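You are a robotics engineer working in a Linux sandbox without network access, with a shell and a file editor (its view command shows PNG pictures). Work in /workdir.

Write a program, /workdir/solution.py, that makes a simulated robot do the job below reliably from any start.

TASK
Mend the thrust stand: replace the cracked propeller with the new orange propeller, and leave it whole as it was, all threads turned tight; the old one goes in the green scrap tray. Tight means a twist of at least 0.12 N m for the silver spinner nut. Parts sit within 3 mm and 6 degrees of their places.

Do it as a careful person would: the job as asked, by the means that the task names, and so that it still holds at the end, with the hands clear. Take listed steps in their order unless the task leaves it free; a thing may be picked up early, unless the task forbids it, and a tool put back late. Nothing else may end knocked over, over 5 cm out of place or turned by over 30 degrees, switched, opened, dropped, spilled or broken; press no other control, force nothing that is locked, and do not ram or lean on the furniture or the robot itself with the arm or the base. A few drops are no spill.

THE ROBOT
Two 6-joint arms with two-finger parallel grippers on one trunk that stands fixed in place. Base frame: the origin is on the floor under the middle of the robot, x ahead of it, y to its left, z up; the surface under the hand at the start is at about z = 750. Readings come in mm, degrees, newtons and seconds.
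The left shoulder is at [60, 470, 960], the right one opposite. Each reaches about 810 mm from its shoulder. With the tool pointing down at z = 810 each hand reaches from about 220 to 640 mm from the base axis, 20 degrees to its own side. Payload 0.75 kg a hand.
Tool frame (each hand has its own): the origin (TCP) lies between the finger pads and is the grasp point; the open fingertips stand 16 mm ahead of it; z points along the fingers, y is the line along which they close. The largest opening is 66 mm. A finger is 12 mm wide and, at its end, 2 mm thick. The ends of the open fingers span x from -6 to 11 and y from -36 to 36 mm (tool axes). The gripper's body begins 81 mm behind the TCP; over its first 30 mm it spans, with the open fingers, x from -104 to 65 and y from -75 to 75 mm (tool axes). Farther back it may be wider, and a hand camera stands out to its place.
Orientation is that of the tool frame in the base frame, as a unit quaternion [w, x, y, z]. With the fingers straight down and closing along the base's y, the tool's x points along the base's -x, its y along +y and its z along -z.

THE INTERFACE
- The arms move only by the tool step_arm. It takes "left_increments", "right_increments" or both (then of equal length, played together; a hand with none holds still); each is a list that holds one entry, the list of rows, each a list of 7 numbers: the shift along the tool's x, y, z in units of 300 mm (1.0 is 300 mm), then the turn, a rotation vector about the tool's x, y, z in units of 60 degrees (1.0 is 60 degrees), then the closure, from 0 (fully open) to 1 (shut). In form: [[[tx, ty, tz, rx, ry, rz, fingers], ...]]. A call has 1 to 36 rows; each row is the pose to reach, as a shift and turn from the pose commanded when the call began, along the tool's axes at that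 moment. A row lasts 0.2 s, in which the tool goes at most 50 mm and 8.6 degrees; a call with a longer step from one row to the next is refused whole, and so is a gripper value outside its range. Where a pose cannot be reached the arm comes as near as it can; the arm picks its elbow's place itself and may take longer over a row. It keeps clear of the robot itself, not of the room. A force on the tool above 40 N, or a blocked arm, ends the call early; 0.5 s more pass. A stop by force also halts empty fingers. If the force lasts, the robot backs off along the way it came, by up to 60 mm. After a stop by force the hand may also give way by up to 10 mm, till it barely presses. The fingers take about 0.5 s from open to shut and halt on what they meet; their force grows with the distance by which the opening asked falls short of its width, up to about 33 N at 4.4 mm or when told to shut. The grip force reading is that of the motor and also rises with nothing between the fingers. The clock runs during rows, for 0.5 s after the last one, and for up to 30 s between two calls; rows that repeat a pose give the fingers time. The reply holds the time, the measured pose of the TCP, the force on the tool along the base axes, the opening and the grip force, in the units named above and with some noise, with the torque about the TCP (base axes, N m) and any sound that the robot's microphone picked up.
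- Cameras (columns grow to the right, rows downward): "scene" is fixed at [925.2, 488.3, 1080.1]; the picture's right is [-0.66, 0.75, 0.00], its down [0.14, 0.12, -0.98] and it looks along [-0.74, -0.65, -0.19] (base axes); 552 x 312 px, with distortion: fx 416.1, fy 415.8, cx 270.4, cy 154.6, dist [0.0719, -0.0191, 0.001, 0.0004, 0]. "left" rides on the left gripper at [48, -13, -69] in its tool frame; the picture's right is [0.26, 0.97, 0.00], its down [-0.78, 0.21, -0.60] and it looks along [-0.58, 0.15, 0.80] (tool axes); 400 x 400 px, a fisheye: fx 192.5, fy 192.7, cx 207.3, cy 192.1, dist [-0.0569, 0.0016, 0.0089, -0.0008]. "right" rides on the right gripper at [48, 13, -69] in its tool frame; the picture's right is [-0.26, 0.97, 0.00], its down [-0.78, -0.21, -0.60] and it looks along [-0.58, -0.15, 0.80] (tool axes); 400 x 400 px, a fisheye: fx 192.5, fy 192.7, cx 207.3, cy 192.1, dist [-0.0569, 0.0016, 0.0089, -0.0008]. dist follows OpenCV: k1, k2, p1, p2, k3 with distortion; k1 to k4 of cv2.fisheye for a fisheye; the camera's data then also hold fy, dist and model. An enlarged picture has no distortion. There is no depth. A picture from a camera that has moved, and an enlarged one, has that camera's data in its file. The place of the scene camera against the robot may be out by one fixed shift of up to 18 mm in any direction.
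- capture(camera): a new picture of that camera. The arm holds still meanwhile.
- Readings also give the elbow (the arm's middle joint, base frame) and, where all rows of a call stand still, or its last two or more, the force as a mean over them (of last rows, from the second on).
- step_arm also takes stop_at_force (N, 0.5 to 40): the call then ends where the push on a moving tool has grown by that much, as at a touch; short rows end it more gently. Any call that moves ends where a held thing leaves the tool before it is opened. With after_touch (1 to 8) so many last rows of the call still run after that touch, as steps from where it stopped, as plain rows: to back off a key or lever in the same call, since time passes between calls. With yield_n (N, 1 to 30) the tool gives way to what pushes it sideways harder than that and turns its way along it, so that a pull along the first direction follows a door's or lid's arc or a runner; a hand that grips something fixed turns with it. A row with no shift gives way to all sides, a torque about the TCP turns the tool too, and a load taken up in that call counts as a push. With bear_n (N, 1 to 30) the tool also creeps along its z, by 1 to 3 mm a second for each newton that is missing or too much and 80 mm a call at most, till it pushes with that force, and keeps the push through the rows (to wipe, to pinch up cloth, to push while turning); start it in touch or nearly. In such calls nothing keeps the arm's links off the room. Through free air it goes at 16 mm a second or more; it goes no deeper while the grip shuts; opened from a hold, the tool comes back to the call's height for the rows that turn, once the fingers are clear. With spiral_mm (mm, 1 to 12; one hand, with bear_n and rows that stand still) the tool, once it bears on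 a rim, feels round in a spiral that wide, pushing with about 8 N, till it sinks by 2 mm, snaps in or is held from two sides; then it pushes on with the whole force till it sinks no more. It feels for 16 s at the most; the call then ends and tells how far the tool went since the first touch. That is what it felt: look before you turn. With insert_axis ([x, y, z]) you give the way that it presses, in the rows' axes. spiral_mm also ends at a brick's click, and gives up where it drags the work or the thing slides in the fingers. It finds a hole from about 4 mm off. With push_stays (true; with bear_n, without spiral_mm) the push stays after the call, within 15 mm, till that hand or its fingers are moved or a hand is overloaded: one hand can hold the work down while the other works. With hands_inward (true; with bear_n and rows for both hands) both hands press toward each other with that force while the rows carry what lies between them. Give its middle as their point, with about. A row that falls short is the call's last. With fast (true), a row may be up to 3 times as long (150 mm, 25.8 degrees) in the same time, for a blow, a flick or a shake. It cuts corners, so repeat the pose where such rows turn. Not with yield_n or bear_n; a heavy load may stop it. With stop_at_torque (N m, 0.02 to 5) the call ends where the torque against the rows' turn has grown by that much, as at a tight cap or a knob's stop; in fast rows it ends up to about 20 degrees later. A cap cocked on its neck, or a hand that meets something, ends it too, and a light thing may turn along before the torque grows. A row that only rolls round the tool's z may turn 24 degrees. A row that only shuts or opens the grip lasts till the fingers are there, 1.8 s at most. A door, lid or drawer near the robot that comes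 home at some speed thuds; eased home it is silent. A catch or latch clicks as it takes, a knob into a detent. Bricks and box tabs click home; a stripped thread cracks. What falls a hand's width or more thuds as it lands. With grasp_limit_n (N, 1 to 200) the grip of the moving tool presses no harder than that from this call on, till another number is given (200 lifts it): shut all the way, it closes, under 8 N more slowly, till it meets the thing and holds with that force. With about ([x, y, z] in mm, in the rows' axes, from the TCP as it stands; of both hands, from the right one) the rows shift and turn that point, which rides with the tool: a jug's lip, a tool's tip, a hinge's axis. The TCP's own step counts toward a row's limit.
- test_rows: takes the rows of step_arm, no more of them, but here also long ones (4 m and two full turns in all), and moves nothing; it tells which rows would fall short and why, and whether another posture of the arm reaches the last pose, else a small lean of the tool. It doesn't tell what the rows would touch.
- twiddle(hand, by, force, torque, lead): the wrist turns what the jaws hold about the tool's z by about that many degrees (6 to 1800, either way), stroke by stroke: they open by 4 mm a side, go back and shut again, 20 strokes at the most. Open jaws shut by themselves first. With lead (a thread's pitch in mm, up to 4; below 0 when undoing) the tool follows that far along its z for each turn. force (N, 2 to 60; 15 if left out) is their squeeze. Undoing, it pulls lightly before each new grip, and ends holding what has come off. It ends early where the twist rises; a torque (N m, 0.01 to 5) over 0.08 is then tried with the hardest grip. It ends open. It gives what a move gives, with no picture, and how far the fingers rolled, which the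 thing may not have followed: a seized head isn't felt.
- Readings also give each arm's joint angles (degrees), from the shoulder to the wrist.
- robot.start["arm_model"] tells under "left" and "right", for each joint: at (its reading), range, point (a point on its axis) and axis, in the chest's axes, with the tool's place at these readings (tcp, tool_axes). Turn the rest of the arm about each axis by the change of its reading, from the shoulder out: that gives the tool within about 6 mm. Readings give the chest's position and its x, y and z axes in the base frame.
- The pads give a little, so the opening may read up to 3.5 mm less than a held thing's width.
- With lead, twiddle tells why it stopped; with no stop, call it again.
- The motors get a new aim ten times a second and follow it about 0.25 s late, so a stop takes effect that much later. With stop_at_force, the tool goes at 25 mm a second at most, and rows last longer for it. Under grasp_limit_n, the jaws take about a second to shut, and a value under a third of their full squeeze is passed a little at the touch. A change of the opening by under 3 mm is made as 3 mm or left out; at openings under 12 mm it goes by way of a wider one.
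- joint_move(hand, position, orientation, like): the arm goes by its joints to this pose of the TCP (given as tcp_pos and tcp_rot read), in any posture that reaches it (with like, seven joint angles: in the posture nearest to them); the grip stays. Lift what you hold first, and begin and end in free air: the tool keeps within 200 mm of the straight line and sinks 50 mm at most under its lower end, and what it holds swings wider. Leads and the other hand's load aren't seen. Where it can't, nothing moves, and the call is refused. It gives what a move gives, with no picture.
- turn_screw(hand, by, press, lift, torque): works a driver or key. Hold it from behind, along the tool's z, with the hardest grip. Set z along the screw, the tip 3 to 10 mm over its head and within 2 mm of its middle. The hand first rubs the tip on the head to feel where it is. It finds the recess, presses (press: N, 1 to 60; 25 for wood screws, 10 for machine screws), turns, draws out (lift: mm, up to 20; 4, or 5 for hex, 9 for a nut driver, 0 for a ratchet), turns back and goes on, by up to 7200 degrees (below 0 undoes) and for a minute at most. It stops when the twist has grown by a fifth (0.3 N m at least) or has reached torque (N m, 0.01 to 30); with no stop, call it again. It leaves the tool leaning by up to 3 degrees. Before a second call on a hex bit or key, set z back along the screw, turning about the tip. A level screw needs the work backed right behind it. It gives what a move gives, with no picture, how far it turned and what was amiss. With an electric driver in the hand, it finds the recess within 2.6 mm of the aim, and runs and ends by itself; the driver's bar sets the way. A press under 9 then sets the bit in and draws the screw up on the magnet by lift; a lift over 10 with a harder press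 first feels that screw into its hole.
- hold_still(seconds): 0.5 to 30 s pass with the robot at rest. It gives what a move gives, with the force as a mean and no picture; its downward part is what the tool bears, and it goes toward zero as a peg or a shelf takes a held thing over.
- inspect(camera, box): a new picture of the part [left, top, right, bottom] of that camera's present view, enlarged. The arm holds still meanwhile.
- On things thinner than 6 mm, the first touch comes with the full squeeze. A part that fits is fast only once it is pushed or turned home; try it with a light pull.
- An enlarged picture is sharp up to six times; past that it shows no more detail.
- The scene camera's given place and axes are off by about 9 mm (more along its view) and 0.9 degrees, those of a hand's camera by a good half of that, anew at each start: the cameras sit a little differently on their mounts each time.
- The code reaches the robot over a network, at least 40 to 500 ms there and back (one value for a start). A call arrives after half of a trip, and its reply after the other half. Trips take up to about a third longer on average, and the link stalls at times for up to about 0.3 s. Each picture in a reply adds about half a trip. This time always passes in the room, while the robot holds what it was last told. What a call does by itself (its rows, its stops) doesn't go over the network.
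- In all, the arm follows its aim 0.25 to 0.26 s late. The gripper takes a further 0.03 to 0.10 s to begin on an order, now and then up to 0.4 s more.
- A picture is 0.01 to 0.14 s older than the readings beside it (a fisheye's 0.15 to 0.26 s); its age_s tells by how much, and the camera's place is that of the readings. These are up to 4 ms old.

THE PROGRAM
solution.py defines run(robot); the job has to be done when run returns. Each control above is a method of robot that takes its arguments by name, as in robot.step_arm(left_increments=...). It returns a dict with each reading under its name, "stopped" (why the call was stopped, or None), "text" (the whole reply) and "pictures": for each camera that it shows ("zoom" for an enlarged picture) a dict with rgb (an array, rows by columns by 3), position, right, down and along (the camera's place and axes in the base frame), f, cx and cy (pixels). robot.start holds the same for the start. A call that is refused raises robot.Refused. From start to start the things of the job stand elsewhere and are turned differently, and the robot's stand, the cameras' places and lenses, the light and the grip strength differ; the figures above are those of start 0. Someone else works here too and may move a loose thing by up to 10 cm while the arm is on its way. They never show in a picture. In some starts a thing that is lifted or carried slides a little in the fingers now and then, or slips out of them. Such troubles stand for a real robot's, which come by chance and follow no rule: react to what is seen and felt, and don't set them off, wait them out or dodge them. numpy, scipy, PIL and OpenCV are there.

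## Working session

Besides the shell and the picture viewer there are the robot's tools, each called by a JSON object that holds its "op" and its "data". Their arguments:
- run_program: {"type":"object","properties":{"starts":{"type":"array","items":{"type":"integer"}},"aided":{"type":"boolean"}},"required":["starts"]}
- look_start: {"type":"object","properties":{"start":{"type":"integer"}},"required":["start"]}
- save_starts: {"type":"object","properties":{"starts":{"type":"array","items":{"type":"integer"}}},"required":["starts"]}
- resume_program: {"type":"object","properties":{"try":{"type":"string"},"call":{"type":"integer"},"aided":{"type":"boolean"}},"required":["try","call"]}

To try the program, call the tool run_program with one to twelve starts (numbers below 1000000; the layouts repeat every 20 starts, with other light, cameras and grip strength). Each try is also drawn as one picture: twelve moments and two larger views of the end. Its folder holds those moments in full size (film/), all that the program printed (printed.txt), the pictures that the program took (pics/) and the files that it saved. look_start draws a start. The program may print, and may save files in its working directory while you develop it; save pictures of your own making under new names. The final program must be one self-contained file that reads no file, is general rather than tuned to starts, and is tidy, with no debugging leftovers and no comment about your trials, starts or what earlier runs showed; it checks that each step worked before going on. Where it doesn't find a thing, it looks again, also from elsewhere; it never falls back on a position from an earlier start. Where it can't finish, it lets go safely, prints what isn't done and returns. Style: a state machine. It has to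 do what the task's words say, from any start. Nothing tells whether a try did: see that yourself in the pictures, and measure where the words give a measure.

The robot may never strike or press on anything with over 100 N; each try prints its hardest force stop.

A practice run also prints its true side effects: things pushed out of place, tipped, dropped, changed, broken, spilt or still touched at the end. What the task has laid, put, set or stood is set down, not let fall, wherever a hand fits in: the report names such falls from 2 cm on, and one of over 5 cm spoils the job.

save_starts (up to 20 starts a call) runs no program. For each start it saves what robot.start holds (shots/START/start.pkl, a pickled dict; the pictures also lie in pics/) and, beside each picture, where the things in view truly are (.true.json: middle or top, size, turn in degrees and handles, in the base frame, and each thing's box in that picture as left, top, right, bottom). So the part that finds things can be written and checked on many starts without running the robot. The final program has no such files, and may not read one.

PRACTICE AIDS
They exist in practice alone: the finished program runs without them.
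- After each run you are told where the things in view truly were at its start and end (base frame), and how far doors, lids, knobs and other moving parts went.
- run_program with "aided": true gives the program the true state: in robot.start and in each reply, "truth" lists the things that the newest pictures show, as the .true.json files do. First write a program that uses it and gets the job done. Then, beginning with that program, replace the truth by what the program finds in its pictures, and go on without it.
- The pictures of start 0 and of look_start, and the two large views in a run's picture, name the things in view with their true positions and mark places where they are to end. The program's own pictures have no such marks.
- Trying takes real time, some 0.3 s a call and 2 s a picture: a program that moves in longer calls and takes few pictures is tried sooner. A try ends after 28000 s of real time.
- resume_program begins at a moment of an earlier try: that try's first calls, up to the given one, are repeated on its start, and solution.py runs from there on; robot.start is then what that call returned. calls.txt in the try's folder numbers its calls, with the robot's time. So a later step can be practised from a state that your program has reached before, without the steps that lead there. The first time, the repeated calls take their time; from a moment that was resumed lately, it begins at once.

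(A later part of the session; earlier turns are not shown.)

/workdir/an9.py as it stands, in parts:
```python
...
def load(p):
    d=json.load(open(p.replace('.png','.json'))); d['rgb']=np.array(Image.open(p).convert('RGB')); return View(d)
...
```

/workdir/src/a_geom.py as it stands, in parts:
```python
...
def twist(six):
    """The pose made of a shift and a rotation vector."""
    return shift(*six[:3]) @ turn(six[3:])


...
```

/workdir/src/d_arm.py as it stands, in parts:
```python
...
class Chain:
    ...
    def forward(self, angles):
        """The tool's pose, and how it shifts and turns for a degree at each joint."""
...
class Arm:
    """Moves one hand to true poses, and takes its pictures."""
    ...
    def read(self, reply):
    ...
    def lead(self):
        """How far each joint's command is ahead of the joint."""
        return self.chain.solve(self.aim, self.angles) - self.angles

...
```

```bash
cd /workdir; cat src/e_bench.py src/dev.py
```

```text
# ---------------------------------------------------------------- what is where

class Part:
    """A part, its place (stand, peg, bench, tray or hand) and its pose.

    On the stand and in a hand the pose is in their frame, elsewhere in the base frame.
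    """

    def __init__(self, name, kind, place, pose):
        self.name, self.kind, self.place, self.pose = name, kind, place, pose


def level(pose, z):
    """The upright pose at this height that has the same place and heading."""
    return shift(pose[0, 3], pose[1, 3], z) @ turn(Z * heading(pose[:3, 0]))


def box_corners(pose, half, top):
    return apply(pose, [(x * half[0], y * half[1], z) for x in (-1, 1) for y in (-1, 1) for z in (0, top)])


def distances(pose):
    """A pose in the camera's frame, and the same somewhat nearer and farther."""
    return [shift(*pose[:3, 3] * share) @ pose for share in (-0.08, -0.04, 0, 0.04, 0.08)]


class Bench:
    """Keeps track of the things by the hand cameras."""

    def __init__(self):
        self.stand = self.tray = self.peg = None
        self.nut = Part("spinner nut", "nut", "stand", shift(z=SEAT["nut"]))
        self.washer = Part("thrust washer", "washer", "stand", shift(z=SEAT["washer"]))
        self.old = Part("cracked propeller", "propeller", "stand", None)
        self.new = Part("new propeller", "propeller", "peg", None)
        self.parts = (self.nut, self.washer, self.old, self.new)
        self.cluttered = []

    def pose_of(self, part):
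        return self.stand @ part.pose if part.place == "stand" else part.pose

    def obstacles(self, but=None):
        """The things that a hand has to keep clear of, as boxes (pose, half sizes, height)."""
        boxes = [(self.stand, PLATE_HALF, PLATE_TOP), (self.stand, (20, 50), 82), (self.stand, (12, 12), 135),
                 (shift(z=BENCH_Z), (TRUNK_FRONT, 900), 150)]
        boxes += [(pose, half, top) for pose, half, top in ((self.tray, TRAY_HALF, TRAY_RIM), (self.peg, (35, 25), 27))
                  if pose is not None and (but is None or but.place == "bench" or but.kind != "propeller")]
        for part in self.parts:
            if part is not but and part.place != "hand" and part.pose is not None:
                half = (BLADE_SPAN, 11) if part.kind == "propeller" else (12, 12)
                boxes.append((self.pose_of(part), half, HEIGHT[part.kind]))
        return boxes + [(shift(*point), (15, 15), 30) for point in self.cluttered]

    def see_stand(self, arm):
        """Fit the stand to a picture. Its tilt and height correct the arm; the rest places the stand."""
        shape = stand_shape({part.kind: part.pose for part in self.parts if part.place == "stand"})
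        points = np.vstack([box_corners(self.stand, PLATE_HALF, PLATE_TOP), apply(self.stand, [Z * 130])])
        for roughly in (False, True) if arm.oriented else (True,):
            view = arm.look(points, 25 if roughly else 8)
            expected = inverse(view.pose) @ self.stand
            if roughly:
                poses = [pose @ turn(Z * yaw) for pose in distances(expected) for yaw in (-6, -3, 0, 3, 6)]
                pose = search(view, poses, plate_outline, 60, 3)
                pose = fit(view, pose, plate_outline, (10, 10, 10, 5, 5, 5), (8, 6, 4, 3))[0]
                tilts = [shift(z=PLATE_TOP) @ turn((*tilt, 0)) @ shift(z=-PLATE_TOP) for tilt in grid(4, 0.4)]
                pose = pick(view, pose, tilts, shape, 1.5)
                pose, share, count = fit(view, pose, shape, (10, 10, 10, 5, 5, 5), (4, 3, 2, 2))
            else:
                pose = search(view, [expected @ turn(Z * yaw) for yaw in (-3, 0, 3)], shape, 24, 2)
                pose, share, count = fit(view, pose, shape, (10, 10, 3, 1, 1, 5), (6, 4, 3, 2, 2))
            seen = view.pose @ pose
            stand = level(seen @ shift(z=SHAFT_TOP), BENCH_Z)
            note("see_stand", arm.side, roughly, share, count, "tilt", turn_of(seen)[:2], "z", seen[2, 3], "moved",
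                 difference(stand, self.stand)[[0, 1, 5]])
            if share > 0.6 and count > 50 and lean_of(seen[:3, 2]) < (3 if arm.oriented else 10):
                arm.learn(view, stand @ inverse(pose))
                self.stand, arm.oriented = stand, True
                return True
        return False

    def see_tray(self, arm):
        view = arm.look()
        rough = match(view, "tray", self.tray[:3, 3], 130)[0]
        if rough is None:
            return False
        pose, share, count = fit(view, inverse(view.pose) @ rough, tray_outline, (10, 10, 4, 1, 1, 4), (5, 4, 3, 2))
        note("see_tray", share, count, untwist(view.pose @ pose))
        if share < 0.6 or count < 30:
            return False
        self.tray = level(view.pose @ pose, BENCH_Z)
        return True

    def fit_part(self, view, part, pose, radius, leeway):
        """A part's pose (base frame), fitted within radius mm of this one; None if it isn't there."""
        expected, shape = inverse(view.pose) @ pose, OUTLINES[part.kind]
        pixels = radius * view.focal[0] / length(expected[:3, 3])
        rough = search(view, distances(expected), shape, max(pixels, 8), max(pixels / 20, 2))
        fitted, share, count = fit(view, rough, shape, leeway, (8, 6, 4, 3, 3))
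        note("fit_part", part.name, part.place, share, count, untwist(inverse(expected) @ fitted))
        return view.pose @ fitted if share > 0.5 and count > 25 else None

    def see_part(self, arm, part, radius=15):
        """Fit a part that stands near its known place. Off the stand, its height corrects the arm."""
        pose = self.pose_of(part)
        view = arm.look(box_corners(pose, (10 + radius, 10 + radius), HEIGHT[part.kind]), 2)
        seen = self.fit_part(view, part, pose, radius, (10, 10, 5, 0.5, 0.5, 0.01))
        if seen is None:
            return None
        if part.kind == "propeller":
            seen = along_blades(arm.look(), seen)
        if part.place != "stand":
            arm.learn(view, shift(z=pose[2, 3] - seen[2, 3]) @ view.pose)
            part.pose = level(seen, pose[2, 3])
        return seen

    def see_held(self, arm):
        """Fit the part in the fingers."""
        part = arm.held
        if abs(arm.opening - 2 * RADIUS[part.kind] + 1.5) > 4:
            return False
        view = arm.look(box_corners(arm.pose @ part.pose, (14, 14), HEIGHT[part.kind]), 2)
        view.screens = view.screens[:1]
        seen = self.fit_part(view, part, arm.pose @ part.pose, 6, (5, 5, 5, 2, 2, 0.01))
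        if seen is None:
            return False
        if part.kind == "propeller":
            whole = arm.look()
            whole.screens = whole.screens[:1]
            seen = along_blades(whole, seen)
        part.pose = inverse(arm.pose) @ seen
        note("held", part.pose[:3, 3], "axis", part.pose[:3, 2], "x", part.pose[:3, 0])
        return True


# ---------------------------------------------------------------- how to hold a hand

TRAVEL_Z = BENCH_Z + 150
PART_OPENING = 44.0
LEANS = (0, 5, 10, 15, 20, 25, 30, 35, 40)
HAND = np.array([corner for side in (-1, 1) for rise in (0, 20, 45, 70)
                 for corner in (finger_corners(PART_OPENING, side, rise)[k] for k in (0, 4))]
                + [(x, y, -81) for x in np.linspace(-104, 65, 7) for y in np.linspace(-75, 75, 7)]
                + [(x, y, -52) for x in (30, 70) for y in (-35, 0, 35)])


def pointing(bearing, lean):
    """Fingers down, with the camera's side of the hand toward a bearing and the hand leaning that way."""
    return turn(Z * (bearing - 180)) @ DOWN @ turn(Y * -lean)


def grasp(kind, bearing, lean=0, off_axis=TIP_X):
    """The hand's pose in a part's frame when the ends of its fingers hold the part."""
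    height = (7.0 if kind == "nut" else 4.8) + 4 * np.sin(np.radians(abs(lean)))
    return shift(z=height) @ pointing(bearing, lean) @ shift(-off_axis, 0, 3 - TIP_Z)


def shoulder_bearing(arm, point):
    return heading(arm.chain.shoulder - point)


def clearance(points, boxes):
    nearest = np.inf
    for pose, half, top in boxes:
        local = apply(inverse(pose), points)
        outside = np.c_[np.abs(local[:, :2]) - half, local[:, 2] - top]
        nearest = min(nearest, length(np.maximum(outside, 0)).min())
    return nearest


def best_grasp(arm, kind, pose, bearings, lean, boxes=(), headroom=40):
    """The cost and the bearing (in the part's frame) of the best way for an arm to hold a part at a pose."""
    spare, choices = arm.reach_test(), [(np.inf, None)]
    for bearing in bearings:
        hand = pose @ grasp(kind, bearing, lean)
        roll = abs(wrapped(heading(pose[:3, 0]) + bearing - shoulder_bearing(arm, pose[:3, 3])))
        reach = spare(shift(z=headroom) @ hand)
        room = clearance(apply(hand, HAND), boxes) if roll < 100 and reach > 6 else 0
        if room > 2:
            choices.append((roll / 10 + max(20 - reach, 0) + 2 * max(25 - room, 0), bearing))
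    return min(choices, key=lambda choice: choice[0])


def within_reach(arm, pose):
    """The pose, drawn toward the shoulder as far as the arm needs."""
    spare, toward = arm.reach_test(), turn(Z * shoulder_bearing(arm, pose[:3, 3]))[:3, 0]
    while spare(pose) < 4:
        pose = shift(*toward) @ pose
    return pose


def viewpoint(arm, point, distance):
    """The most upright pose in which the hand's camera is that far over a point, clear of the fingers."""
    spare, bearing = arm.reach_test(), shoulder_bearing(arm, point)
    for lean in LEANS:
        pose = shift(*point) @ pointing(bearing, lean) @ shift(*(-arm.mount[:3, 3] - distance * Z + 0.1 * distance * X))
        if spare(pose) > 10:
            break
    return within_reach(arm, pose)


# ---- development only
import pickle as _pickle, traceback as _tb
_OUT=[]
def note(*a):
    _OUT.append(' '.join(np.array2string(x,precision=2,suppress_small=True,max_line_width=250) if isinstance(x,np.ndarray) else '%.2f'%x if isinstance(x,(float,np.floating)) else str(x) for x in a))
_SHORT={'new orange propeller':'new','blue thrust washer':'washer','silver spinner nut':'nut','cracked propeller':'old','thrust stand':'stand','propeller peg':'peg','green scrap tray':'tray'}
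class _Rec:
    def __init__(s,r):
        s._r=r; s.start=r.start; s.Refused=r.Refused; s.calls=[]; s.old={}; s._t(r.start)
    def _t(s,rep):
        tr={_SHORT[t['name']]:(*[int(c) for c in t['centre']],int(t['yaw']),t['tilt']) for t in rep.get('truth') or [] if 'centre' in t and t['name'] in _SHORT}
        ch={k:v for k,v in tr.items() if s.old.get(k)!=v}; s.old.update(tr)
        if ch: note('    T#%d'%len(s.calls),*[f'{k}:{v}' for k,v in ch.items()])
    def __getattr__(s,n):
        def f(**k):
            try: rep=getattr(s._r,n)(**k)
            except s.Refused as e:
                s.calls.append((n,k,('refused',str(e)))); note('REFUSED',n,str(e)); raise
            s.calls.append((n,k,rep)); s._t(rep)
            extra=[l for l in rep['text'].split('\n') if not any(w in l.split(':')[0] for w in ('time_s','mean force','_tcp_','_force','_torque','_opening','_joint angles','_elbow','joints allow','chest ','times; it has','taken','truth'))]
            if n=='step_arm' and (extra or rep.get('stopped')):
                h='left' if 'left_increments' in k else 'right'
                note('!#%d'%len(s.calls),rep.get('stopped'),extra,rep.get(h+'_tcp_pos'),'F',rep.get(h+'_force'),'open',rep.get(h+'_opening'))
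            if rep.get('pictures') and n!='step_arm': note('    #%d'%len(s.calls),n,k.get('camera'))
            return rep
        return f
_main=run
def run(robot):
    r=_Rec(robot)
    try: _main(r)
    except Exception:
        note(_tb.format_exc()); print(_tb.format_exc()[-300:])
    finally:
        _pickle.dump((r.start,r.calls),open('log.pkl','wb')); open('notes.txt','w').write('\n'.join(_OUT)+'\n')
```

```bash
cd /workdir; cat src/f_job.py; cat tools.py
```

```text
# ---------------------------------------------------------------- the job

PITCH = 0.8
THREAD_LENGTH = 5.0
ALL_ROUND = np.arange(0, 360, 15)
ALONG_BLADES = (0, 180)
BESIDE_BLADES = (-30, -15, 0, 15, 30, 150, 165, 180, 195, 210)


class Job:
    """The state machine. Each state is a method that gives the name of the next."""

    def __init__(self, robot):
        self.robot = robot
        self.arms = [Arm(robot, side) for side in ("left", "right")]
        self.bench = Bench()
        self.blades = None

    # Going about

    def rest(self, arm):
        self.go(arm, shift(300, 380 * arm.outward, TRAVEL_Z + 70) @ DOWN)

    def go(self, arm, goal):
        """Up, across and down to a pose."""
        if min(arm.roll_room(-1), arm.roll_room(1)) < 60:
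            arm.move(within_reach(arm, shift(z=max(TRAVEL_Z + TIP_Z - arm.pose[2, 3], 0)) @ arm.pose))
            arm.roll((arm.roll_room(1) - arm.roll_room(-1)) / 2)
        way = difference(goal, arm.pose)
        above = [within_reach(arm, shift(z=max(TRAVEL_Z + TIP_Z - pose[2, 3], 0)) @ pose) for pose in (arm.pose, goal)]
        arm.move(*(above if length(way[:2]) > 30 or length(way[3:]) > 20 else []), goal)

    def travel(self, arm, goal):
        """Go to a pose, with the other arm out of the way."""
        other = self.arms[arm is self.arms[0]]
        if other.pose[1, 3] * other.outward < 330:
            self.rest(other)
        self.go(arm, goal)

    def nearest_arm(self, point):
        return min(self.arms, key=lambda arm: length(arm.chain.shoulder - point))

    def seek(self, name, point, finder, distance=260):
        """Look over a point, and then round it, till finder(view) gives something."""
        for offset in ((0, 0), (0, 110), (0, -110), (100, 0), (-60, 0), (60, 220), (60, -220)):
            target = np.array([point[0] + offset[0], point[1] + offset[1], BENCH_Z])
            arm = next((arm for arm in self.arms if arm.held), self.nearest_arm(target))
            self.travel(arm, viewpoint(arm, target, distance))
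            found = finder(arm.look())
            if found is not None:
                return found
        raise Mishap(f"the {name} is not to be seen")

    def orient(self, arm):
        """Look down on the stand, to find it afresh and to correct the arm."""
        bench = self.bench
        for distance in (250, 210, 290):
            self.travel(arm, viewpoint(arm, apply(bench.stand, Z * PLATE_TOP), distance))
            rough = match(arm.look(), "stand", bench.stand[:3, 3], 140)[0]
            if rough is not None:
                bench.stand = rough @ turn(Z * 180 * (rough[:3, 0] @ bench.stand[:3, 0] < 0))
                if bench.see_stand(arm) and bench.see_stand(arm):
                    return
        raise Mishap("the stand is not to be seen")

    def watch_stand(self, arm):
        if not self.bench.see_stand(arm):
            raise Mishap("the stand is not where it was")

    def find_part(self, part):
        """Find a loose part afresh."""
        bench = self.bench
        shunned = [(bench.stand[:3, 3], 60)]
        if part.kind == "propeller":
            other = bench.new if part is bench.old else bench.old
            shunned.append((bench.pose_of(other)[:3, 3], 50))
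        z = part.pose[2, 3]
        part.pose = self.seek(part.name, part.pose[:3, 3], lambda view: match(
            view, part.kind, part.pose[:3, 3], 200, shunned)[0], 220)

    # Choosing

    def bearings(self, part, on_stand):
        if part.kind == "propeller":
            return ALONG_BLADES
        return np.add(BESIDE_BLADES, heading(self.blades[:3, 0])) if on_stand else ALL_ROUND

    def plan(self, part, goals, to_stand):
        """The arm, the lean, and the bearings at both ends, that best take a part to one of the goals."""
        bench, choices = self.bench, []
        boxes, from_stand = bench.obstacles(part), part.place == "stand"
        for arm in self.arms:
            for lean in LEANS:
                cost, bearing = best_grasp(arm, part.kind, bench.pose_of(part), self.bearings(part, from_stand), lean,
                                           () if from_stand else boxes)
                for goal, extra in goals if np.isfinite(cost) else ():
                    ends = [bearing] if part.kind == "propeller" else self.bearings(part, to_stand)
                    end_cost, end = best_grasp(arm, part.kind, goal, ends, lean, () if to_stand else boxes)
                    if end is not None:
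                        choices.append((cost + end_cost + extra + 1.5 * lean, arm, lean, bearing,
                                        goal @ turn(Z * (end - bearing))))
                if choices and min(choice[0] for choice in choices) < 1.5 * (lean + 5):
                    break
        if not choices:
            raise Mishap(f"no hand can move the {part.name}")
        cost, arm, lean, bearing, goal = min(choices, key=lambda choice: choice[0])
        note("PLAN", part.name, arm.side, "cost", cost, "lean", lean, "bearing", bearing, "goal", untwist(goal))
        return arm, grasp(part.kind, bearing, lean), goal

    def free_spots(self, part):
        """Places on the bench beside the stand, each with a cost."""
        boxes, spots = self.bench.obstacles(part), []
        for x, y in grid(140, 20):
            spot = self.bench.stand @ shift(x, y)
            room = clearance(spot[None, :3, 3], boxes)
            if room > 40 and abs(x) >= 100 and abs(x) <= 120 and np.hypot(x, y) < 165:
                spots.append((spot, 0.1 * np.hypot(x, y) + 0.5 * max(55 - room, 0)))
        return spots

    # Handling a part

    def take(self, arm, part, hold):
        """Grip a part with the hand at this pose in its frame, and lift it clear."""
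        bench, on_stand = self.bench, part.place == "stand"
        if not arm.oriented:
            self.orient(arm)
        arm.set_fingers(PART_OPENING)
        for height in (45, 0):
            goal = shift(z=height) @ bench.pose_of(part) @ hold
            if height:
                self.travel(arm, within_reach(arm, goal))
            else:
                arm.move(goal, pace=12.0)
            if on_stand:
                self.watch_stand(arm)
            elif bench.see_part(arm, part, 20 if height else 6) is None:
                raise Mishap(f"the {part.name} is not where it was")
        if not arm.settle(bench.pose_of(part) @ hold, 0.9, 1.0) and length(arm.miss(bench.pose_of(part) @ hold)[:3]) > 2.5:
            raise Mishap(f"the hand does not get to the {part.name}")
        arm.set_fingers(0)
        arm.relax()
        was = part.place, part.pose
        arm.held, part.place, part.pose = part, "hand", inverse(arm.pose) @ bench.pose_of(part)
        rise = BENCH_Z + SHAFT_TOP - (arm.pose @ part.pose)[2, 3] + 5 if on_stand else 14
        if not (bench.see_held(arm) and (note("on stand?", untwist(inverse(bench.stand) @ arm.pose @ part.pose)) or arm.creep(rise, 3.0, 5.5))):
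            arm.held, (part.place, part.pose) = None, was
            arm.set_fingers(PART_OPENING)
            return False
        return True

    def check_held(self, arm):
        if not self.bench.see_held(arm):
            raise Mishap(f"the {arm.held.name} is not in the fingers")

    def let_go(self, arm, place, pose):
        part = arm.held
        arm.set_fingers(PART_OPENING)
        arm.held, part.place, part.pose = None, place, pose

    def put_down(self, arm, place, goal):
        """Lower the held part till it bears on the bench or the tray's floor, and let go."""
        part = arm.held
        hand = goal @ inverse(part.pose)
        arm.move(shift(z=10) @ hand, pace=20.0)
        arm.settle(shift(z=10) @ hand, 2.0, 3.0)
        if arm.creep(-26, 2.5, 4.0):
            raise Mishap(f"nothing bears the {part.name}")
        self.let_go(arm, place, level(arm.pose @ part.pose, goal[2, 3]))
        arm.move(shift(z=35) @ arm.pose, pace=12.0)
        if self.bench.see_part(arm, part, 10) is None:
            raise Mishap(f"the {part.name} does not stand where it was put")

    def park(self, part):
        arm, hold, goal = self.plan(part, self.free_spots(part), False)
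        if not self.take(arm, part, hold):
            return False
        self.travel(arm, within_reach(arm, shift(z=110) @ goal @ inverse(part.pose)))
        self.check_held(arm)
        note("clutter", clutter(arm.look(box_corners(goal, (30, 30), 0), 2), goal[:3, 3]))
        self.put_down(arm, "bench", goal)
        return True

    def mount(self, part, seat):
        """Put a part over the shaft and lower it to a height on the stand."""
        bench = self.bench
        self.find_part(part)
        goals = [(bench.stand @ shift(z=seat) @ turn(Z * yaw), 0) for yaw in (
            heading(self.blades[:3, 0]) + np.array(ALONG_BLADES) if part.kind == "propeller" else [0])]
        arm, hold, goal = self.plan(part, goals, True)
        yaw = heading((inverse(bench.stand) @ goal)[:3, 0])
        if not self.take(arm, part, hold):
            raise Mishap(f"the {part.name} could not be lifted")

        def above_tip(gap, offset=(0, 0)):
            return bench.stand @ shift(*offset, SHAFT_TOP + gap) @ turn(Z * yaw) @ inverse(part.pose)

        def depth():
            return SHAFT_TOP - (inverse(bench.stand) @ arm.pose @ part.pose)[2, 3]

        self.travel(arm, within_reach(arm, above_tip(38)))
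        self.watch_stand(arm)
        for offset in ((0, 0), (0, 0), (0.8, 0), (-0.8, 0), (0, 0.8), (0, -0.8)):
            self.check_held(arm)
            arm.move(above_tip(6), pace=10.0)
            self.watch_stand(arm)
            arm.settle(above_tip(2.0, offset), 0.45, 1.2, 25)
            arm.creep(-8, 1.5, 3.0)
            note("MOUNT", part.name, offset, "depth", depth(), untwist(inverse(bench.stand) @ arm.pose @ part.pose))
            if depth() > 1.8:
                break
            arm.creep(6, 3.0)
        else:
            raise Mishap(f"the {part.name} does not go over the shaft")
        arm.creep(seat - SHAFT_TOP + depth() - 6, 2.5, 4.0)
        note("SEAT", seat, untwist(inverse(bench.stand) @ arm.pose @ part.pose))
        self.let_go(arm, "stand", shift(z=seat) @ turn(Z * yaw))
        self.watch_stand(arm)
        seen = bench.see_part(arm, part, 5)
        note("SEATED", None if seen is None else untwist(inverse(bench.stand) @ seen))
        return arm

    def stroke(self, arm, sign, pace=22.0, **options):
        """Wind the wrist back, grip the nut and turn it as far as the wrist goes."""
        bench, nut = self.bench, self.bench.nut
        arm.roll(-sign * arm.roll_room(-sign))
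        self.watch_stand(arm)
        bearing = heading((inverse(bench.stand) @ arm.pose)[:3, 0])
        arm.settle(bench.stand @ shift(z=nut.pose[2, 3]) @ grasp("nut", bearing, 0, 0), 0.8, 1.0)
        arm.set_fingers(0)
        room, by = arm.roll_room(sign), 0
        stopped = arm.roll(sign * room, sign * room / 360 * PITCH, pace, **options)
        by = room - arm.roll_room(sign)
        note("STROKE", sign, by, stopped, "torque", arm.torque, "lead", arm.lead()[5], arm.opening)
        arm.set_fingers(PART_OPENING)
        z = np.clip(nut.pose[2, 3] - sign * by / 360 * PITCH, SEAT["nut"], SEAT["nut"] + THREAD_LENGTH)
        nut.pose = shift(z=z)
        seen = bench.see_part(arm, nut, 5)
        note("nut seen", z, None if seen is None else untwist(inverse(bench.stand) @ seen))
        return by, stopped

    def straddle_nut(self):
        """Bring the open fingers of the nearer arm down on both sides of the nut."""
        bench = self.bench
        arm = self.nearest_arm(bench.stand[:3, 3])
        if not arm.oriented:
            self.orient(arm)
        arm.set_fingers(PART_OPENING)
        hold = grasp("nut", shoulder_bearing(arm, bench.stand[:3, 3]) - heading(bench.stand[:3, 0]), 0, 0)
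        self.travel(arm, within_reach(arm, bench.stand @ shift(z=bench.nut.pose[2, 3] + 36) @ hold))
        self.watch_stand(arm)
        arm.move(bench.stand @ shift(z=bench.nut.pose[2, 3]) @ hold, pace=12.0)
        return arm

    # The states

    def survey(self):
        bench = self.bench
        for arm in self.arms:
            if not arm.calibrate():
                note("CALIBRATION FAILED")
        middle = np.array([400, 0, BENCH_Z])

        def stand_in(view):
            choices, shunned = [(None, 0, None)], []
            for _ in range(2):
                blades = match(view, "propeller", middle + Z * SEAT["propeller"], 300, shunned)[0]
                if blades is not None:
                    choices.append((*match(view, "stand", level(blades, BENCH_Z)[:3, 3], 25), blades))
                    shunned.append((blades[:3, 3], 70))
            plate, _, blades = max(choices, key=lambda choice: choice[1] * (choice[0] is not None))
            return None if plate is None else (plate, heading(blades[:3, 0]) - heading(plate[:3, 0]))

        bench.stand, yaw = self.seek("stand", middle, stand_in, 330)
        bench.old.pose = shift(z=SEAT["propeller"]) @ turn(Z * yaw)
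        arm = self.nearest_arm(bench.stand[:3, 3])
        self.orient(arm)
        view = arm.look()
        bench.old.pose = self.blades = inverse(bench.stand) @ along_blades(view, bench.pose_of(bench.old))
        note("BLADES", untwist(self.blades))
        middle = bench.stand[:3, 3]
        bench.tray = self.seek("tray", middle, lambda view: match(view, "tray", middle, 400)[0])
        bench.new.pose = self.seek("new propeller", middle, lambda view: match(
            view, "propeller", middle + Z * PEG_SEAT, 400, [(middle, 100)])[0])
        bench.peg = level(bench.new.pose, BENCH_Z)
        return "unscrew"

    def unscrew(self):
        arm = self.straddle_nut()
        turned = 0
        while turned < 360 * (THREAD_LENGTH / PITCH + 0.8):
            turned += self.stroke(arm, -1)[0]
        arm.roll(arm.roll_room(1) / 2)
        return "park_nut"

    def park_nut(self):
        return "park_washer" if self.park(self.bench.nut) else "unscrew"

    def park_washer(self):
        if not self.park(self.bench.washer):
            raise Mishap("the washer does not come off")
        return "scrap"

    def scrap(self):
        bench, part = self.bench, self.bench.old

        def goals():
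            return [(bench.tray @ shift(z=TRAY_FLOOR) @ turn(Z * yaw), 0) for yaw in ALONG_BLADES]
        arm, hold, goal = self.plan(part, goals(), False)
        if not self.take(arm, part, hold):
            raise Mishap("the old propeller does not come off")
        self.travel(arm, within_reach(arm, shift(z=130) @ goal @ inverse(part.pose)))
        self.check_held(arm)
        if not bench.see_tray(arm):
            raise Mishap("the tray is not to be seen")
        goal = max((g for g, _ in goals()), key=lambda g: g[:3, 0] @ goal[:3, 0])
        self.put_down(arm, "tray", goal)
        return "fit_propeller"

    def fit_propeller(self):
        self.mount(self.bench.new, SEAT["propeller"])
        return "fit_washer"

    def fit_washer(self):
        self.mount(self.bench.washer, SEAT["washer"])
        return "fit_nut"

    def fit_nut(self):
        self.mount(self.bench.nut, SEAT["nut"] + THREAD_LENGTH)
        return "tighten"

    def tighten(self):
        arm = self.straddle_nut()
        for k in range(10):
            by, stopped = self.stroke(arm, 1, 10.0, stop_at_torque=0.2)
            self.robot.inspect(camera="scene", box=self.box())
            if stopped and by < 250 and k > 4:
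                break
        return "clear"

    def box(self):
        u, v = View(self.robot.start["pictures"]["scene"]).pixels(apply(self.bench.stand, Z * 105))
        u, v = np.clip(u, 47, 505), np.clip(v, 27, 285)
        return [int(a) for a in (u - 46, v - 26, u + 46, v + 26)]

    def clear(self):
        for arm in self.arms:
            self.rest(arm)
        return None


def run(robot):
    job = Job(robot)
    state = "survey"
    while state:
        note("=====", state)
        state = getattr(job, state)()
import pickle, numpy as np, cv2, importlib, sys, glob
import solution as S
from solution import *
np.set_printoptions(precision=2,suppress=True,linewidth=220)
class End(Exception): pass
class Replay:
    class Refused(Exception): pass
    def __init__(s,run,upto=None):
        s.start,s.calls=pickle.load(open(f'runs/{run}/log.pkl','rb')); s.i=0; s.upto=upto
    def __getattr__(s,n):
        def f(**k):
            if s.i>=len(s.calls) or (s.upto and s.i>=s.upto): raise End()
            m,kk,rep=s.calls[s.i]
            if m!=n: raise End(f'diverged at {s.i+1}: {n} for {m}')
            s.i+=1
            if isinstance(rep,tuple): raise s.Refused(rep[1])
            return rep
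        return f
def overlay(view,pose,shape,sc=2,col=(0,255,0),im=None,edges=True):
    if im is None: im=cv2.resize(view.rgb.astype(np.uint8),None,fx=sc,fy=sc,interpolation=cv2.INTER_CUBIC)
    o=visible_outline(view,pose,shape)
    if len(o)==0: return im
    u=view.project(apply(pose,o[:,:3])); q,n,w=find_edges(view,pose,o,2); ok=(length(q-u)<1)&(w>0)
    for p,k in zip(u,ok): cv2.circle(im,tuple(int(round(a*16)) for a in (p+.5)*sc-.5),20,col if k or not edges else (255,0,0),-1,cv2.LINE_AA,4)
    return im
def sheet(ims,out,cols=3,labels=None):
    h=max(i.shape[0] for i in ims); w=max(i.shape[1] for i in ims); cols=min(cols,len(ims))
    W=np.zeros((h*((len(ims)+cols-1)//cols),w*cols,3),np.uint8)
    for k,i in enumerate(ims):
        i=i.copy()
        if labels: cv2.putText(i,str(labels[k]),(3,14),0,.45,(255,255,0),1,cv2.LINE_AA)
        W[k//cols*h:k//cols*h+i.shape[0],k%cols*w:k%cols*w+i.shape[1]]=i
    cv2.imwrite(out,W[...,::-1])
FITS=[]
def record_fits():
    f0=S.fit
    def f(view,pose,shape,*a,**k):
        r=f0(view,pose,shape,*a,**k); FITS.append((view,pose,shape,r,CUR[0].i if CUR else 0,list(view.screens))); return r
    S.fit=f
CUR=[]
def replay(run,upto=None):
    r=Replay(run,upto); CUR[:]=[r]; S._OUT.clear()
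    try: S._main(S._Rec(r))
    except End as e: S._OUT.append(str(e))
    return r
```

```bash
cd /workdir; cat runs/011_start7/notes.txt | grep -v "    #" | cut -c1-170 | tail -110; ls runs/011_start7
```

```text
on stand? [ -0.48   0.85 109.1    1.16   0.52  -0.  ]
    T#103 nut:(325, 30, 874, 2, 1)
  creep 2.67 [-0.26 -0.49  0.96] [ 1.2 -1.7 -3.7]
    T#104 nut:(324, 31, 875, 2, 1)
  creep 5.33 [ 0.21 -1.07  2.75] [ 0.7  0.8 -3.7]
    T#105 nut:(325, 31, 879, 2, 1)
  creep 8.00 [-0.02 -0.91  1.61] [ 1.1 -2.  -3.9]
    T#106 nut:(444, 42, 870, 47, 1)
fit_part spinner nut hand 0.76 74 [-0.77 -0.26  0.37 -0.05  0.12  0.  ]
held [ 3.19  0.36 18.31] axis [-0.02  0.   -1.  ] x [-0.5   0.86  0.01]
clutter 0.04
    T#109 nut:(444, 45, 769, 47, 1)
  settle [ 0.8  -1.17  3.84 -0.02 -0.24 -0.23]
    T#110 nut:(443, 46, 771, 47, 1)
  settle [ 0.88 -3.12  1.43 -0.74 -0.5  -0.06]
    T#111 nut:(445, 44, 769, 47, 1)
  settle [-0.62 -0.16  3.36  0.14  0.09 -0.01]
    T#112 nut:(443, 45, 770, 47, 1)
  settle [ 0.99 -1.9   2.16 -0.27 -0.43  0.02]
    T#113 nut:(444, 43, 771, 47, 1)
  settle [ 0.48  0.34  1.05 -0.   -0.13  0.14]
    T#114 nut:(445, 42, 773, 47, 1)
  creep -2.36 [-1.2   1.11 -4.05] [-5.3  6.1  3.1]
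    T#116 nut:(445, 42, 764, 47, 0)
fit_part spinner nut bench 0.56 77 [ 0.01 -0.35  0.76 -0.27  0.07  0.  ]
===== park_washer
PLAN thrust washer left cost 18.25 lean 0 bearing 120.08 goal [457.06 127.12 750.     0.     0.    -2.71]
see_stand left False 0.85 212 tilt [-0.06  0.1 ] z 749.04 moved [-0.36 -0.16 -0.02]
see_stand left False 0.80 194 tilt [ 0.06 -0.13] z 750.20 moved [0.09 0.13 0.02]
  settle [ 0.13  1.73 -5.79  0.9   0.43  0.17]
  settle [ 2.59 -2.68  5.39 -0.81 -0.43  0.06]
  settle [ 0.47 -0.76  2.53 -0.57 -0.04  0.09]
  settle [-0.81  1.21 -0.11  0.17  0.32  0.08]
  settle [-0.37  1.05 -0.84  0.22  0.17  0.08]
  settle [ 0.39 -0.26  1.24  0.1  -0.02 -0.04]
  settle [ 0.49 -2.24  0.96 -0.27 -0.2  -0.02]
  settle [-0.04 -1.09  0.15 -0.11 -0.17 -0.01]
  settle [-0.7   0.15 -1.26  0.11 -0.03 -0.  ]
  settle [-0.29  0.35 -1.26  0.1  -0.03 -0.  ]
  settle [-0.43  0.65 -1.15  0.16  0.06 -0.07]
  settle [-0.67  1.09 -0.96  0.32  0.11 -0.02]
    T#136 washer:(325, 31, 848, -89, 0)
    T#138 washer:(325, 31, 849, -89, 0)
fit_part thrust washer hand 0.90 57 [ 0.09  0.84  0.63  0.09  0.33 -0.  ]
held [ 3.27  0.98 16.78] axis [-0.    0.01 -1.  ] x [-0.5   0.86  0.01]
on stand? [ 0.09  0.84 94.63  0.09  0.33 -0.  ]
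    T#139 washer:(324, 30, 850, -85, 0)
  creep 2.75 [ 0.45 -0.51  1.01] [ 0.   0.4 -4.8]
    T#140 washer:(324, 30, 851, -85, 0)
  creep 5.50 [ 0.53 -0.37  2.62] [ 2.1 -1.7 -5.7]
    T#141 washer:(324, 30, 853, -85, 0)
  creep 8.25 [ 0.65 -0.36  3.57] [ 1.9 -2.1 -5.2]
    T#142 washer:(324, 30, 856, -85, 0)
  creep 11.00 [ 0.6  -0.39  3.23] [ 2.1 -1.3 -6.7]
    T#143 washer:(324, 30, 859, -85, 0)
  creep 13.75 [ 0.6  -0.43  3.27] [ 1.6 -2.2 -5.8]
    T#144 washer:(324, 30, 862, -85, 0)
  creep 16.50 [ 0.69 -0.62  3.23] [ 1.2 -2.2 -5.7]
    T#145 washer:(324, 31, 866, -85, 0)
  creep 19.25 [ 1.16 -1.14  1.99] [ 0.7 -1.1 -4.9]
    T#146 washer:(324, 32, 868, -85, 1)
  creep 22.00 [ 1.44 -2.17  3.14] [-0.3  0.7 -5.4]
    T#147 washer:(451, 123, 867, -85, 1)
fit_part thrust washer hand 0.97 61 [ 0.4  -0.68 -0.61 -0.23 -0.14  0.  ]
held [ 2.49  0.98 17.4 ] axis [ 0.    0.01 -1.  ] x [-0.5   0.86  0.  ]
clutter 0.03
    T#150 washer:(448, 124, 764, -85, 0)
  settle [ 0.6   0.3   0.62  0.22 -0.01  0.05]
    T#151 washer:(447, 125, 759, -85, 0)
  creep -2.36 [ 1.01 -1.03  2.03] [-2.5  3.1  1.7]
    T#152 washer:(448, 125, 758, -85, 0)
  creep -4.73 [ 0.62 -0.65  0.97] [-0.6  1.6  2. ]
    T#153 washer:(448, 125, 756, -85, 0)
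  creep -7.09 [ 0.63 -0.67  0.8 ] [-2.   1.   2.1]
    T#154 washer:(448, 125, 755, -85, 0)
  creep -9.45 [ 0.38 -0.38 -0.16] [-1.1  2.1  6.6]
    T#155 washer:(448, 124, 754, -85, 0)
  creep -11.82 [-0.05 -0.09 -2.52] [ 1.2 -1.   8.8]
    T#156 washer:(449, 124, 754, -85, 0)
  creep -14.18 [-0.87  0.41 -4.88] [ 1.5 -1.8 11.9]
fit_part thrust washer bench 0.94 87 [-0.05 -0.41  0.27 -0.09  0.09  0.  ]
===== scrap
PLAN cracked propeller right cost 12.53 lean 0 bearing 180 goal [ 399.27 -146.84  754.      0.      0.    111.  ]
match stand [326.32  20.71 750.     0.     0.    -3.  ] 0.46
see_stand right True 0.87 219 tilt [-2.39  0.56] z 748.05 moved [0.88 2.23 0.11]
see_stand right False 0.92 232 tilt [ 0.18 -0.23] z 749.82 moved [-0.23  0.29  0.07]
see_stand right False 0.86 200 tilt [-0.3  -0.37] z 748.46 moved [-0.42 -1.39  0.05]
see_stand right False 0.84 179 tilt [ 0.1  -0.14] z 751.50 moved [ 0.47  0.2  -0.1 ]
  settle [-0.81 -0.24 -2.5   0.02  0.07  0.06]
  settle [-0.02  0.07 -0.58  0.11  0.15  0.07]
    T#172 old:(325, 30, 840, -93, 0)
fit_part cracked propeller hand 0.75 40 [ 0.1  -0.2   0.43 -0.12  0.34  0.  ]
held [ 0.88  1.57 14.74] axis [-0. -0. -1.] x [-1.   -0.06  0.  ]
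on stand? [ 0.2   0.1  85.43 -0.36  0.16 86.5 ]
    T#176 old:(325, 30, 840, -93, 1)
  creep 2.82 [ 0.17 -0.07  2.89] [ 6.6 11.3  3.9]
    T#177 old:(325, 30, 840, -93, 0)
  creep 5.64 [0.27 0.13 5.71] [ 3.6  6.9 -0.4]
    T#178 old:(325, 30, 840, -93, 1)
    T#179 old:(325, 30, 839, -93, 0)
Traceback (most recent call last):
  File "solution.py", line 1429, in run
    try: _main(r)
         ~~~~~^^^
  File "solution.py", line 1397, in run
    state = getattr(job, state)()
  File "solution.py", line 1351, in scrap
    raise Mishap("the old propeller does not come off")
<run_path>.Mishap: the old propeller does not come off

calls.txt
film
film.png
log.pkl
notes.txt
pics
printed.txt
solution.py
```

```bash
cd /workdir; cat > an14.py <<'EOF'
from tools import *
import sys
run=sys.argv[1]
start,calls=pickle.load(open(f'runs/{run}/log.pkl','rb'))
rows={'left':[],'right':[]}
class R: pass
r=R(); r.start=start
arms={s:Arm(r,s) for s in ('left','right')}
for i,(n,k,rep) in enumerate(calls):
    if n!='step_arm' or isinstance(rep,tuple): continue
    for s,a in arms.items():
        if s+'_increments' in k:
            row=np.array(k[s+'_increments'][0][-1])
            a.aim=a.aim@twist(row[:6]*(300,300,300,60,60,60))
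            a.read(rep)
            if rep['stopped'] or 'out of reach' in rep['text']: a.aim=a.reading
            J=a.chain.forward(a.angles)[1]  # mm/deg, deg/deg
            Jm=np.vstack([J[:3]*180/np.pi/1000,J[3:]])
            W=np.r_[rep[s+'_force'],rep[s+'_torque']]
            tau=-Jm.T@W
            rows[s].append((i+1,a.angles.copy(),a.lead(),tau,W))
pickle.dump(rows,open('tmp/rows.pkl','wb'))
for s in rows:
    L=np.array([x[2] for x in rows[s]]); T=np.array([x[3] for x in rows[s]])
    for j in range(6):
        A=np.c_[L[:,j],np.ones(len(L))]; c=np.linalg.lstsq(A,T[:,j],rcond=None)[0]
        print(s,j,'K',c.round(3),'res',np.std(T[:,j]-A@c).round(3),'tau sd',T[:,j].std().round(3),'lead range',np.percentile(L[:,j],[5,95]),'tau range',np.percentile(T[:,j],[5,95]))
for x in rows['right']: print(x[0],x[1],x[2],x[3])
EOF
python3 an14.py 011_start7; python3 - <<'EOF'
import pickle
s,c=pickle.load(open('/workdir/runs/011_start7/log.pkl','rb'))
print(c[175][2]['text'])
EOF
```

```text
left 0 K [0.66 0.01] res 0.276 tau sd 0.303 lead range [-0.22  0.35] tau range [-0.43  0.55]
left 1 K [1.04 0.39] res 1.203 tau sd 1.428 lead range [-1.65  0.36] tau range [-2.42  1.54]
left 2 K [ 2.35 -0.84] res 1.568 tau sd 1.788 lead range [-0.29  0.97] tau range [-2.68  2.91]
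left 3 K [0.13 0.03] res 0.142 tau sd 0.145 lead range [-0.32  0.41] tau range [-0.16  0.27]
left 4 K [1.16 0.33] res 1.195 tau sd 1.237 lead range [-0.67  0.19] tau range [-1.89  2.3 ]
left 5 K [0.17 0.01] res 0.044 tau sd 0.062 lead range [-0.41  0.38] tau range [-0.09  0.1 ]
right 0 K [ 1.35 -0.22] res 0.227 tau sd 0.259 lead range [0.12 0.4 ] tau range [-0.18  0.55]
right 1 K [-2.55  0.27] res 2.111 tau sd 2.203 lead range [-0.6   0.13] tau range [-2.12  4.32]
right 2 K [0.78 0.06] res 2.604 tau sd 2.66 lead range [-0.08  2.1 ] tau range [-3.51  4.29]
right 3 K [0.18 0.02] res 0.089 tau sd 0.103 lead range [-0.25  0.42] tau range [-0.11  0.2 ]
right 4 K [0.95 0.67] res 1.761 tau sd 1.826 lead range [-1.25  0.29] tau range [-3.19  2.23]
right 5 K [ 0.03 -0.01] res 0.045 tau sd 0.045 lead range [-0.19  0.38] tau range [-0.06  0.08]
4 [52.87 35.41 48.84  0.08 86.46 -1.39] [ 0.13  0.26 -0.15  0.3  -0.21 -0.24] [-0.15 -1.13 -2.46 -0.07 -1.98 -0.06]
6 [ 20.21 -17.27 125.25   0.94  71.14  20.09] [ 0.1   0.05 -0.03 -0.76  0.25  0.64] [-0.22  0.2   1.47 -0.17  0.91 -0.03]
162 [60.22 51.05 31.23 -0.74 93.71 -0.98] [ 0.32 -0.34  0.72  0.09 -0.62 -0.14] [ 0.48 -2.43 -3.71  0.05 -3.24  0.01]
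166 [60.25 51.34 30.63 -0.78 94.18 -0.97] [ 0.3  -0.63  1.32  0.13 -1.08 -0.16] [ 0.52 -1.92 -3.38  0.07 -3.16 -0.01]
167 [ 62.05  52.93  37.77  -0.93  91.71 -25.41] [ 0.31 -0.19  1.37  0.23 -0.63 -0.13] [ 0.4   0.41 -0.23  0.1  -0.55 -0.03]
169 [ 62.16  52.81  45.08  -1.4   84.19 -25.13] [ 0.36 -0.47  2.06  0.08 -1.2   0.21] [0.61 1.97 1.29 0.23 0.24 0.09]
171 [ 62.25  52.73  45.61  -1.51  83.79 -25.01] [ 0.3  -0.58  2.15  0.36 -1.32  0.02] [-0.05  1.33  1.31 -0.03  0.63  0.07]
172 [ 62.09  52.6   46.5   -1.66  82.95 -25.05] [ 0.46 -0.44  1.26  0.51 -0.49  0.06] [ 0.06  4.01  4.1   0.08  2.07 -0.04]
173 [ 62.09  52.59  46.49  -1.66  82.97 -25.05] [ 0.36 -0.44  1.66  0.36 -1.13  0.06] [ 0.32  3.5   2.9   0.18  1.07 -0.01]
176 [ 62.09  52.29  47.09  -1.63  82.42 -25.04] [ 0.36 -0.53  0.76  0.32 -0.15  0.04] [ 0.26  3.56  4.28  0.09  2.48 -0.03]
177 [ 62.09  52.21  47.23  -1.63  82.35 -25.04] [ 0.35 -0.59  0.33  0.29  0.34  0.02] [-0.03  0.72  1.9   0.    1.63 -0.04]
178 [ 62.09  51.99  47.65  -1.6   81.9  -25.04] [ 0.35 -0.36  1.23  0.26 -0.67  0.02] [ 0.09  4.79  4.31  0.04  1.79 -0.05]
179 [ 62.12  52.03  47.63  -1.59  81.87 -25.09] [ 0.33 -0.4   1.25  0.26 -0.64  0.08] [ 0.31  0.41 -0.09  0.17 -0.31 -0.05]
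time_s: 242.2
left_tcp_pos: [292.7, 381.3, 972.2]
left_tcp_rot: [0.018, 0.011, 1.0, 0.022]
left_force: [2.0, -1.0, -0.1]
left_torque: [-0.01, -0.02, -0.04]
left_opening: 43.5
left_grasp_force: 0.1
left_joint angles: [23.4, -18.7, 0.0, 126.5, -3.3, 71.4, 23.1]
left_elbow: [24.0, 485.9, 1262.9]
right_tcp_pos: [328.8, 25.6, 848.1]
right_tcp_rot: [-0.01, -0.69, 0.723, -0.018]
right_force: [6.6, 11.3, 3.9]
right_torque: [-0.07, 0.09, -0.03]
right_opening: 16.8
right_grasp_force: 29.9
right_joint angles: [62.1, 52.4, 0.0, 46.9, -1.7, 82.5, -25.0]
right_elbow: [188.0, -228.2, 1095.9]
right joints allow a turn about the tool's z of: [200.0, -150.0]
chest position: [-0.0, 0.1, 960.1]
chest axes: [[1.0, 0.0, 0.0001], [0.0, 1.0, 0.0], [-0.0001, 0.0, 1.0]]
```

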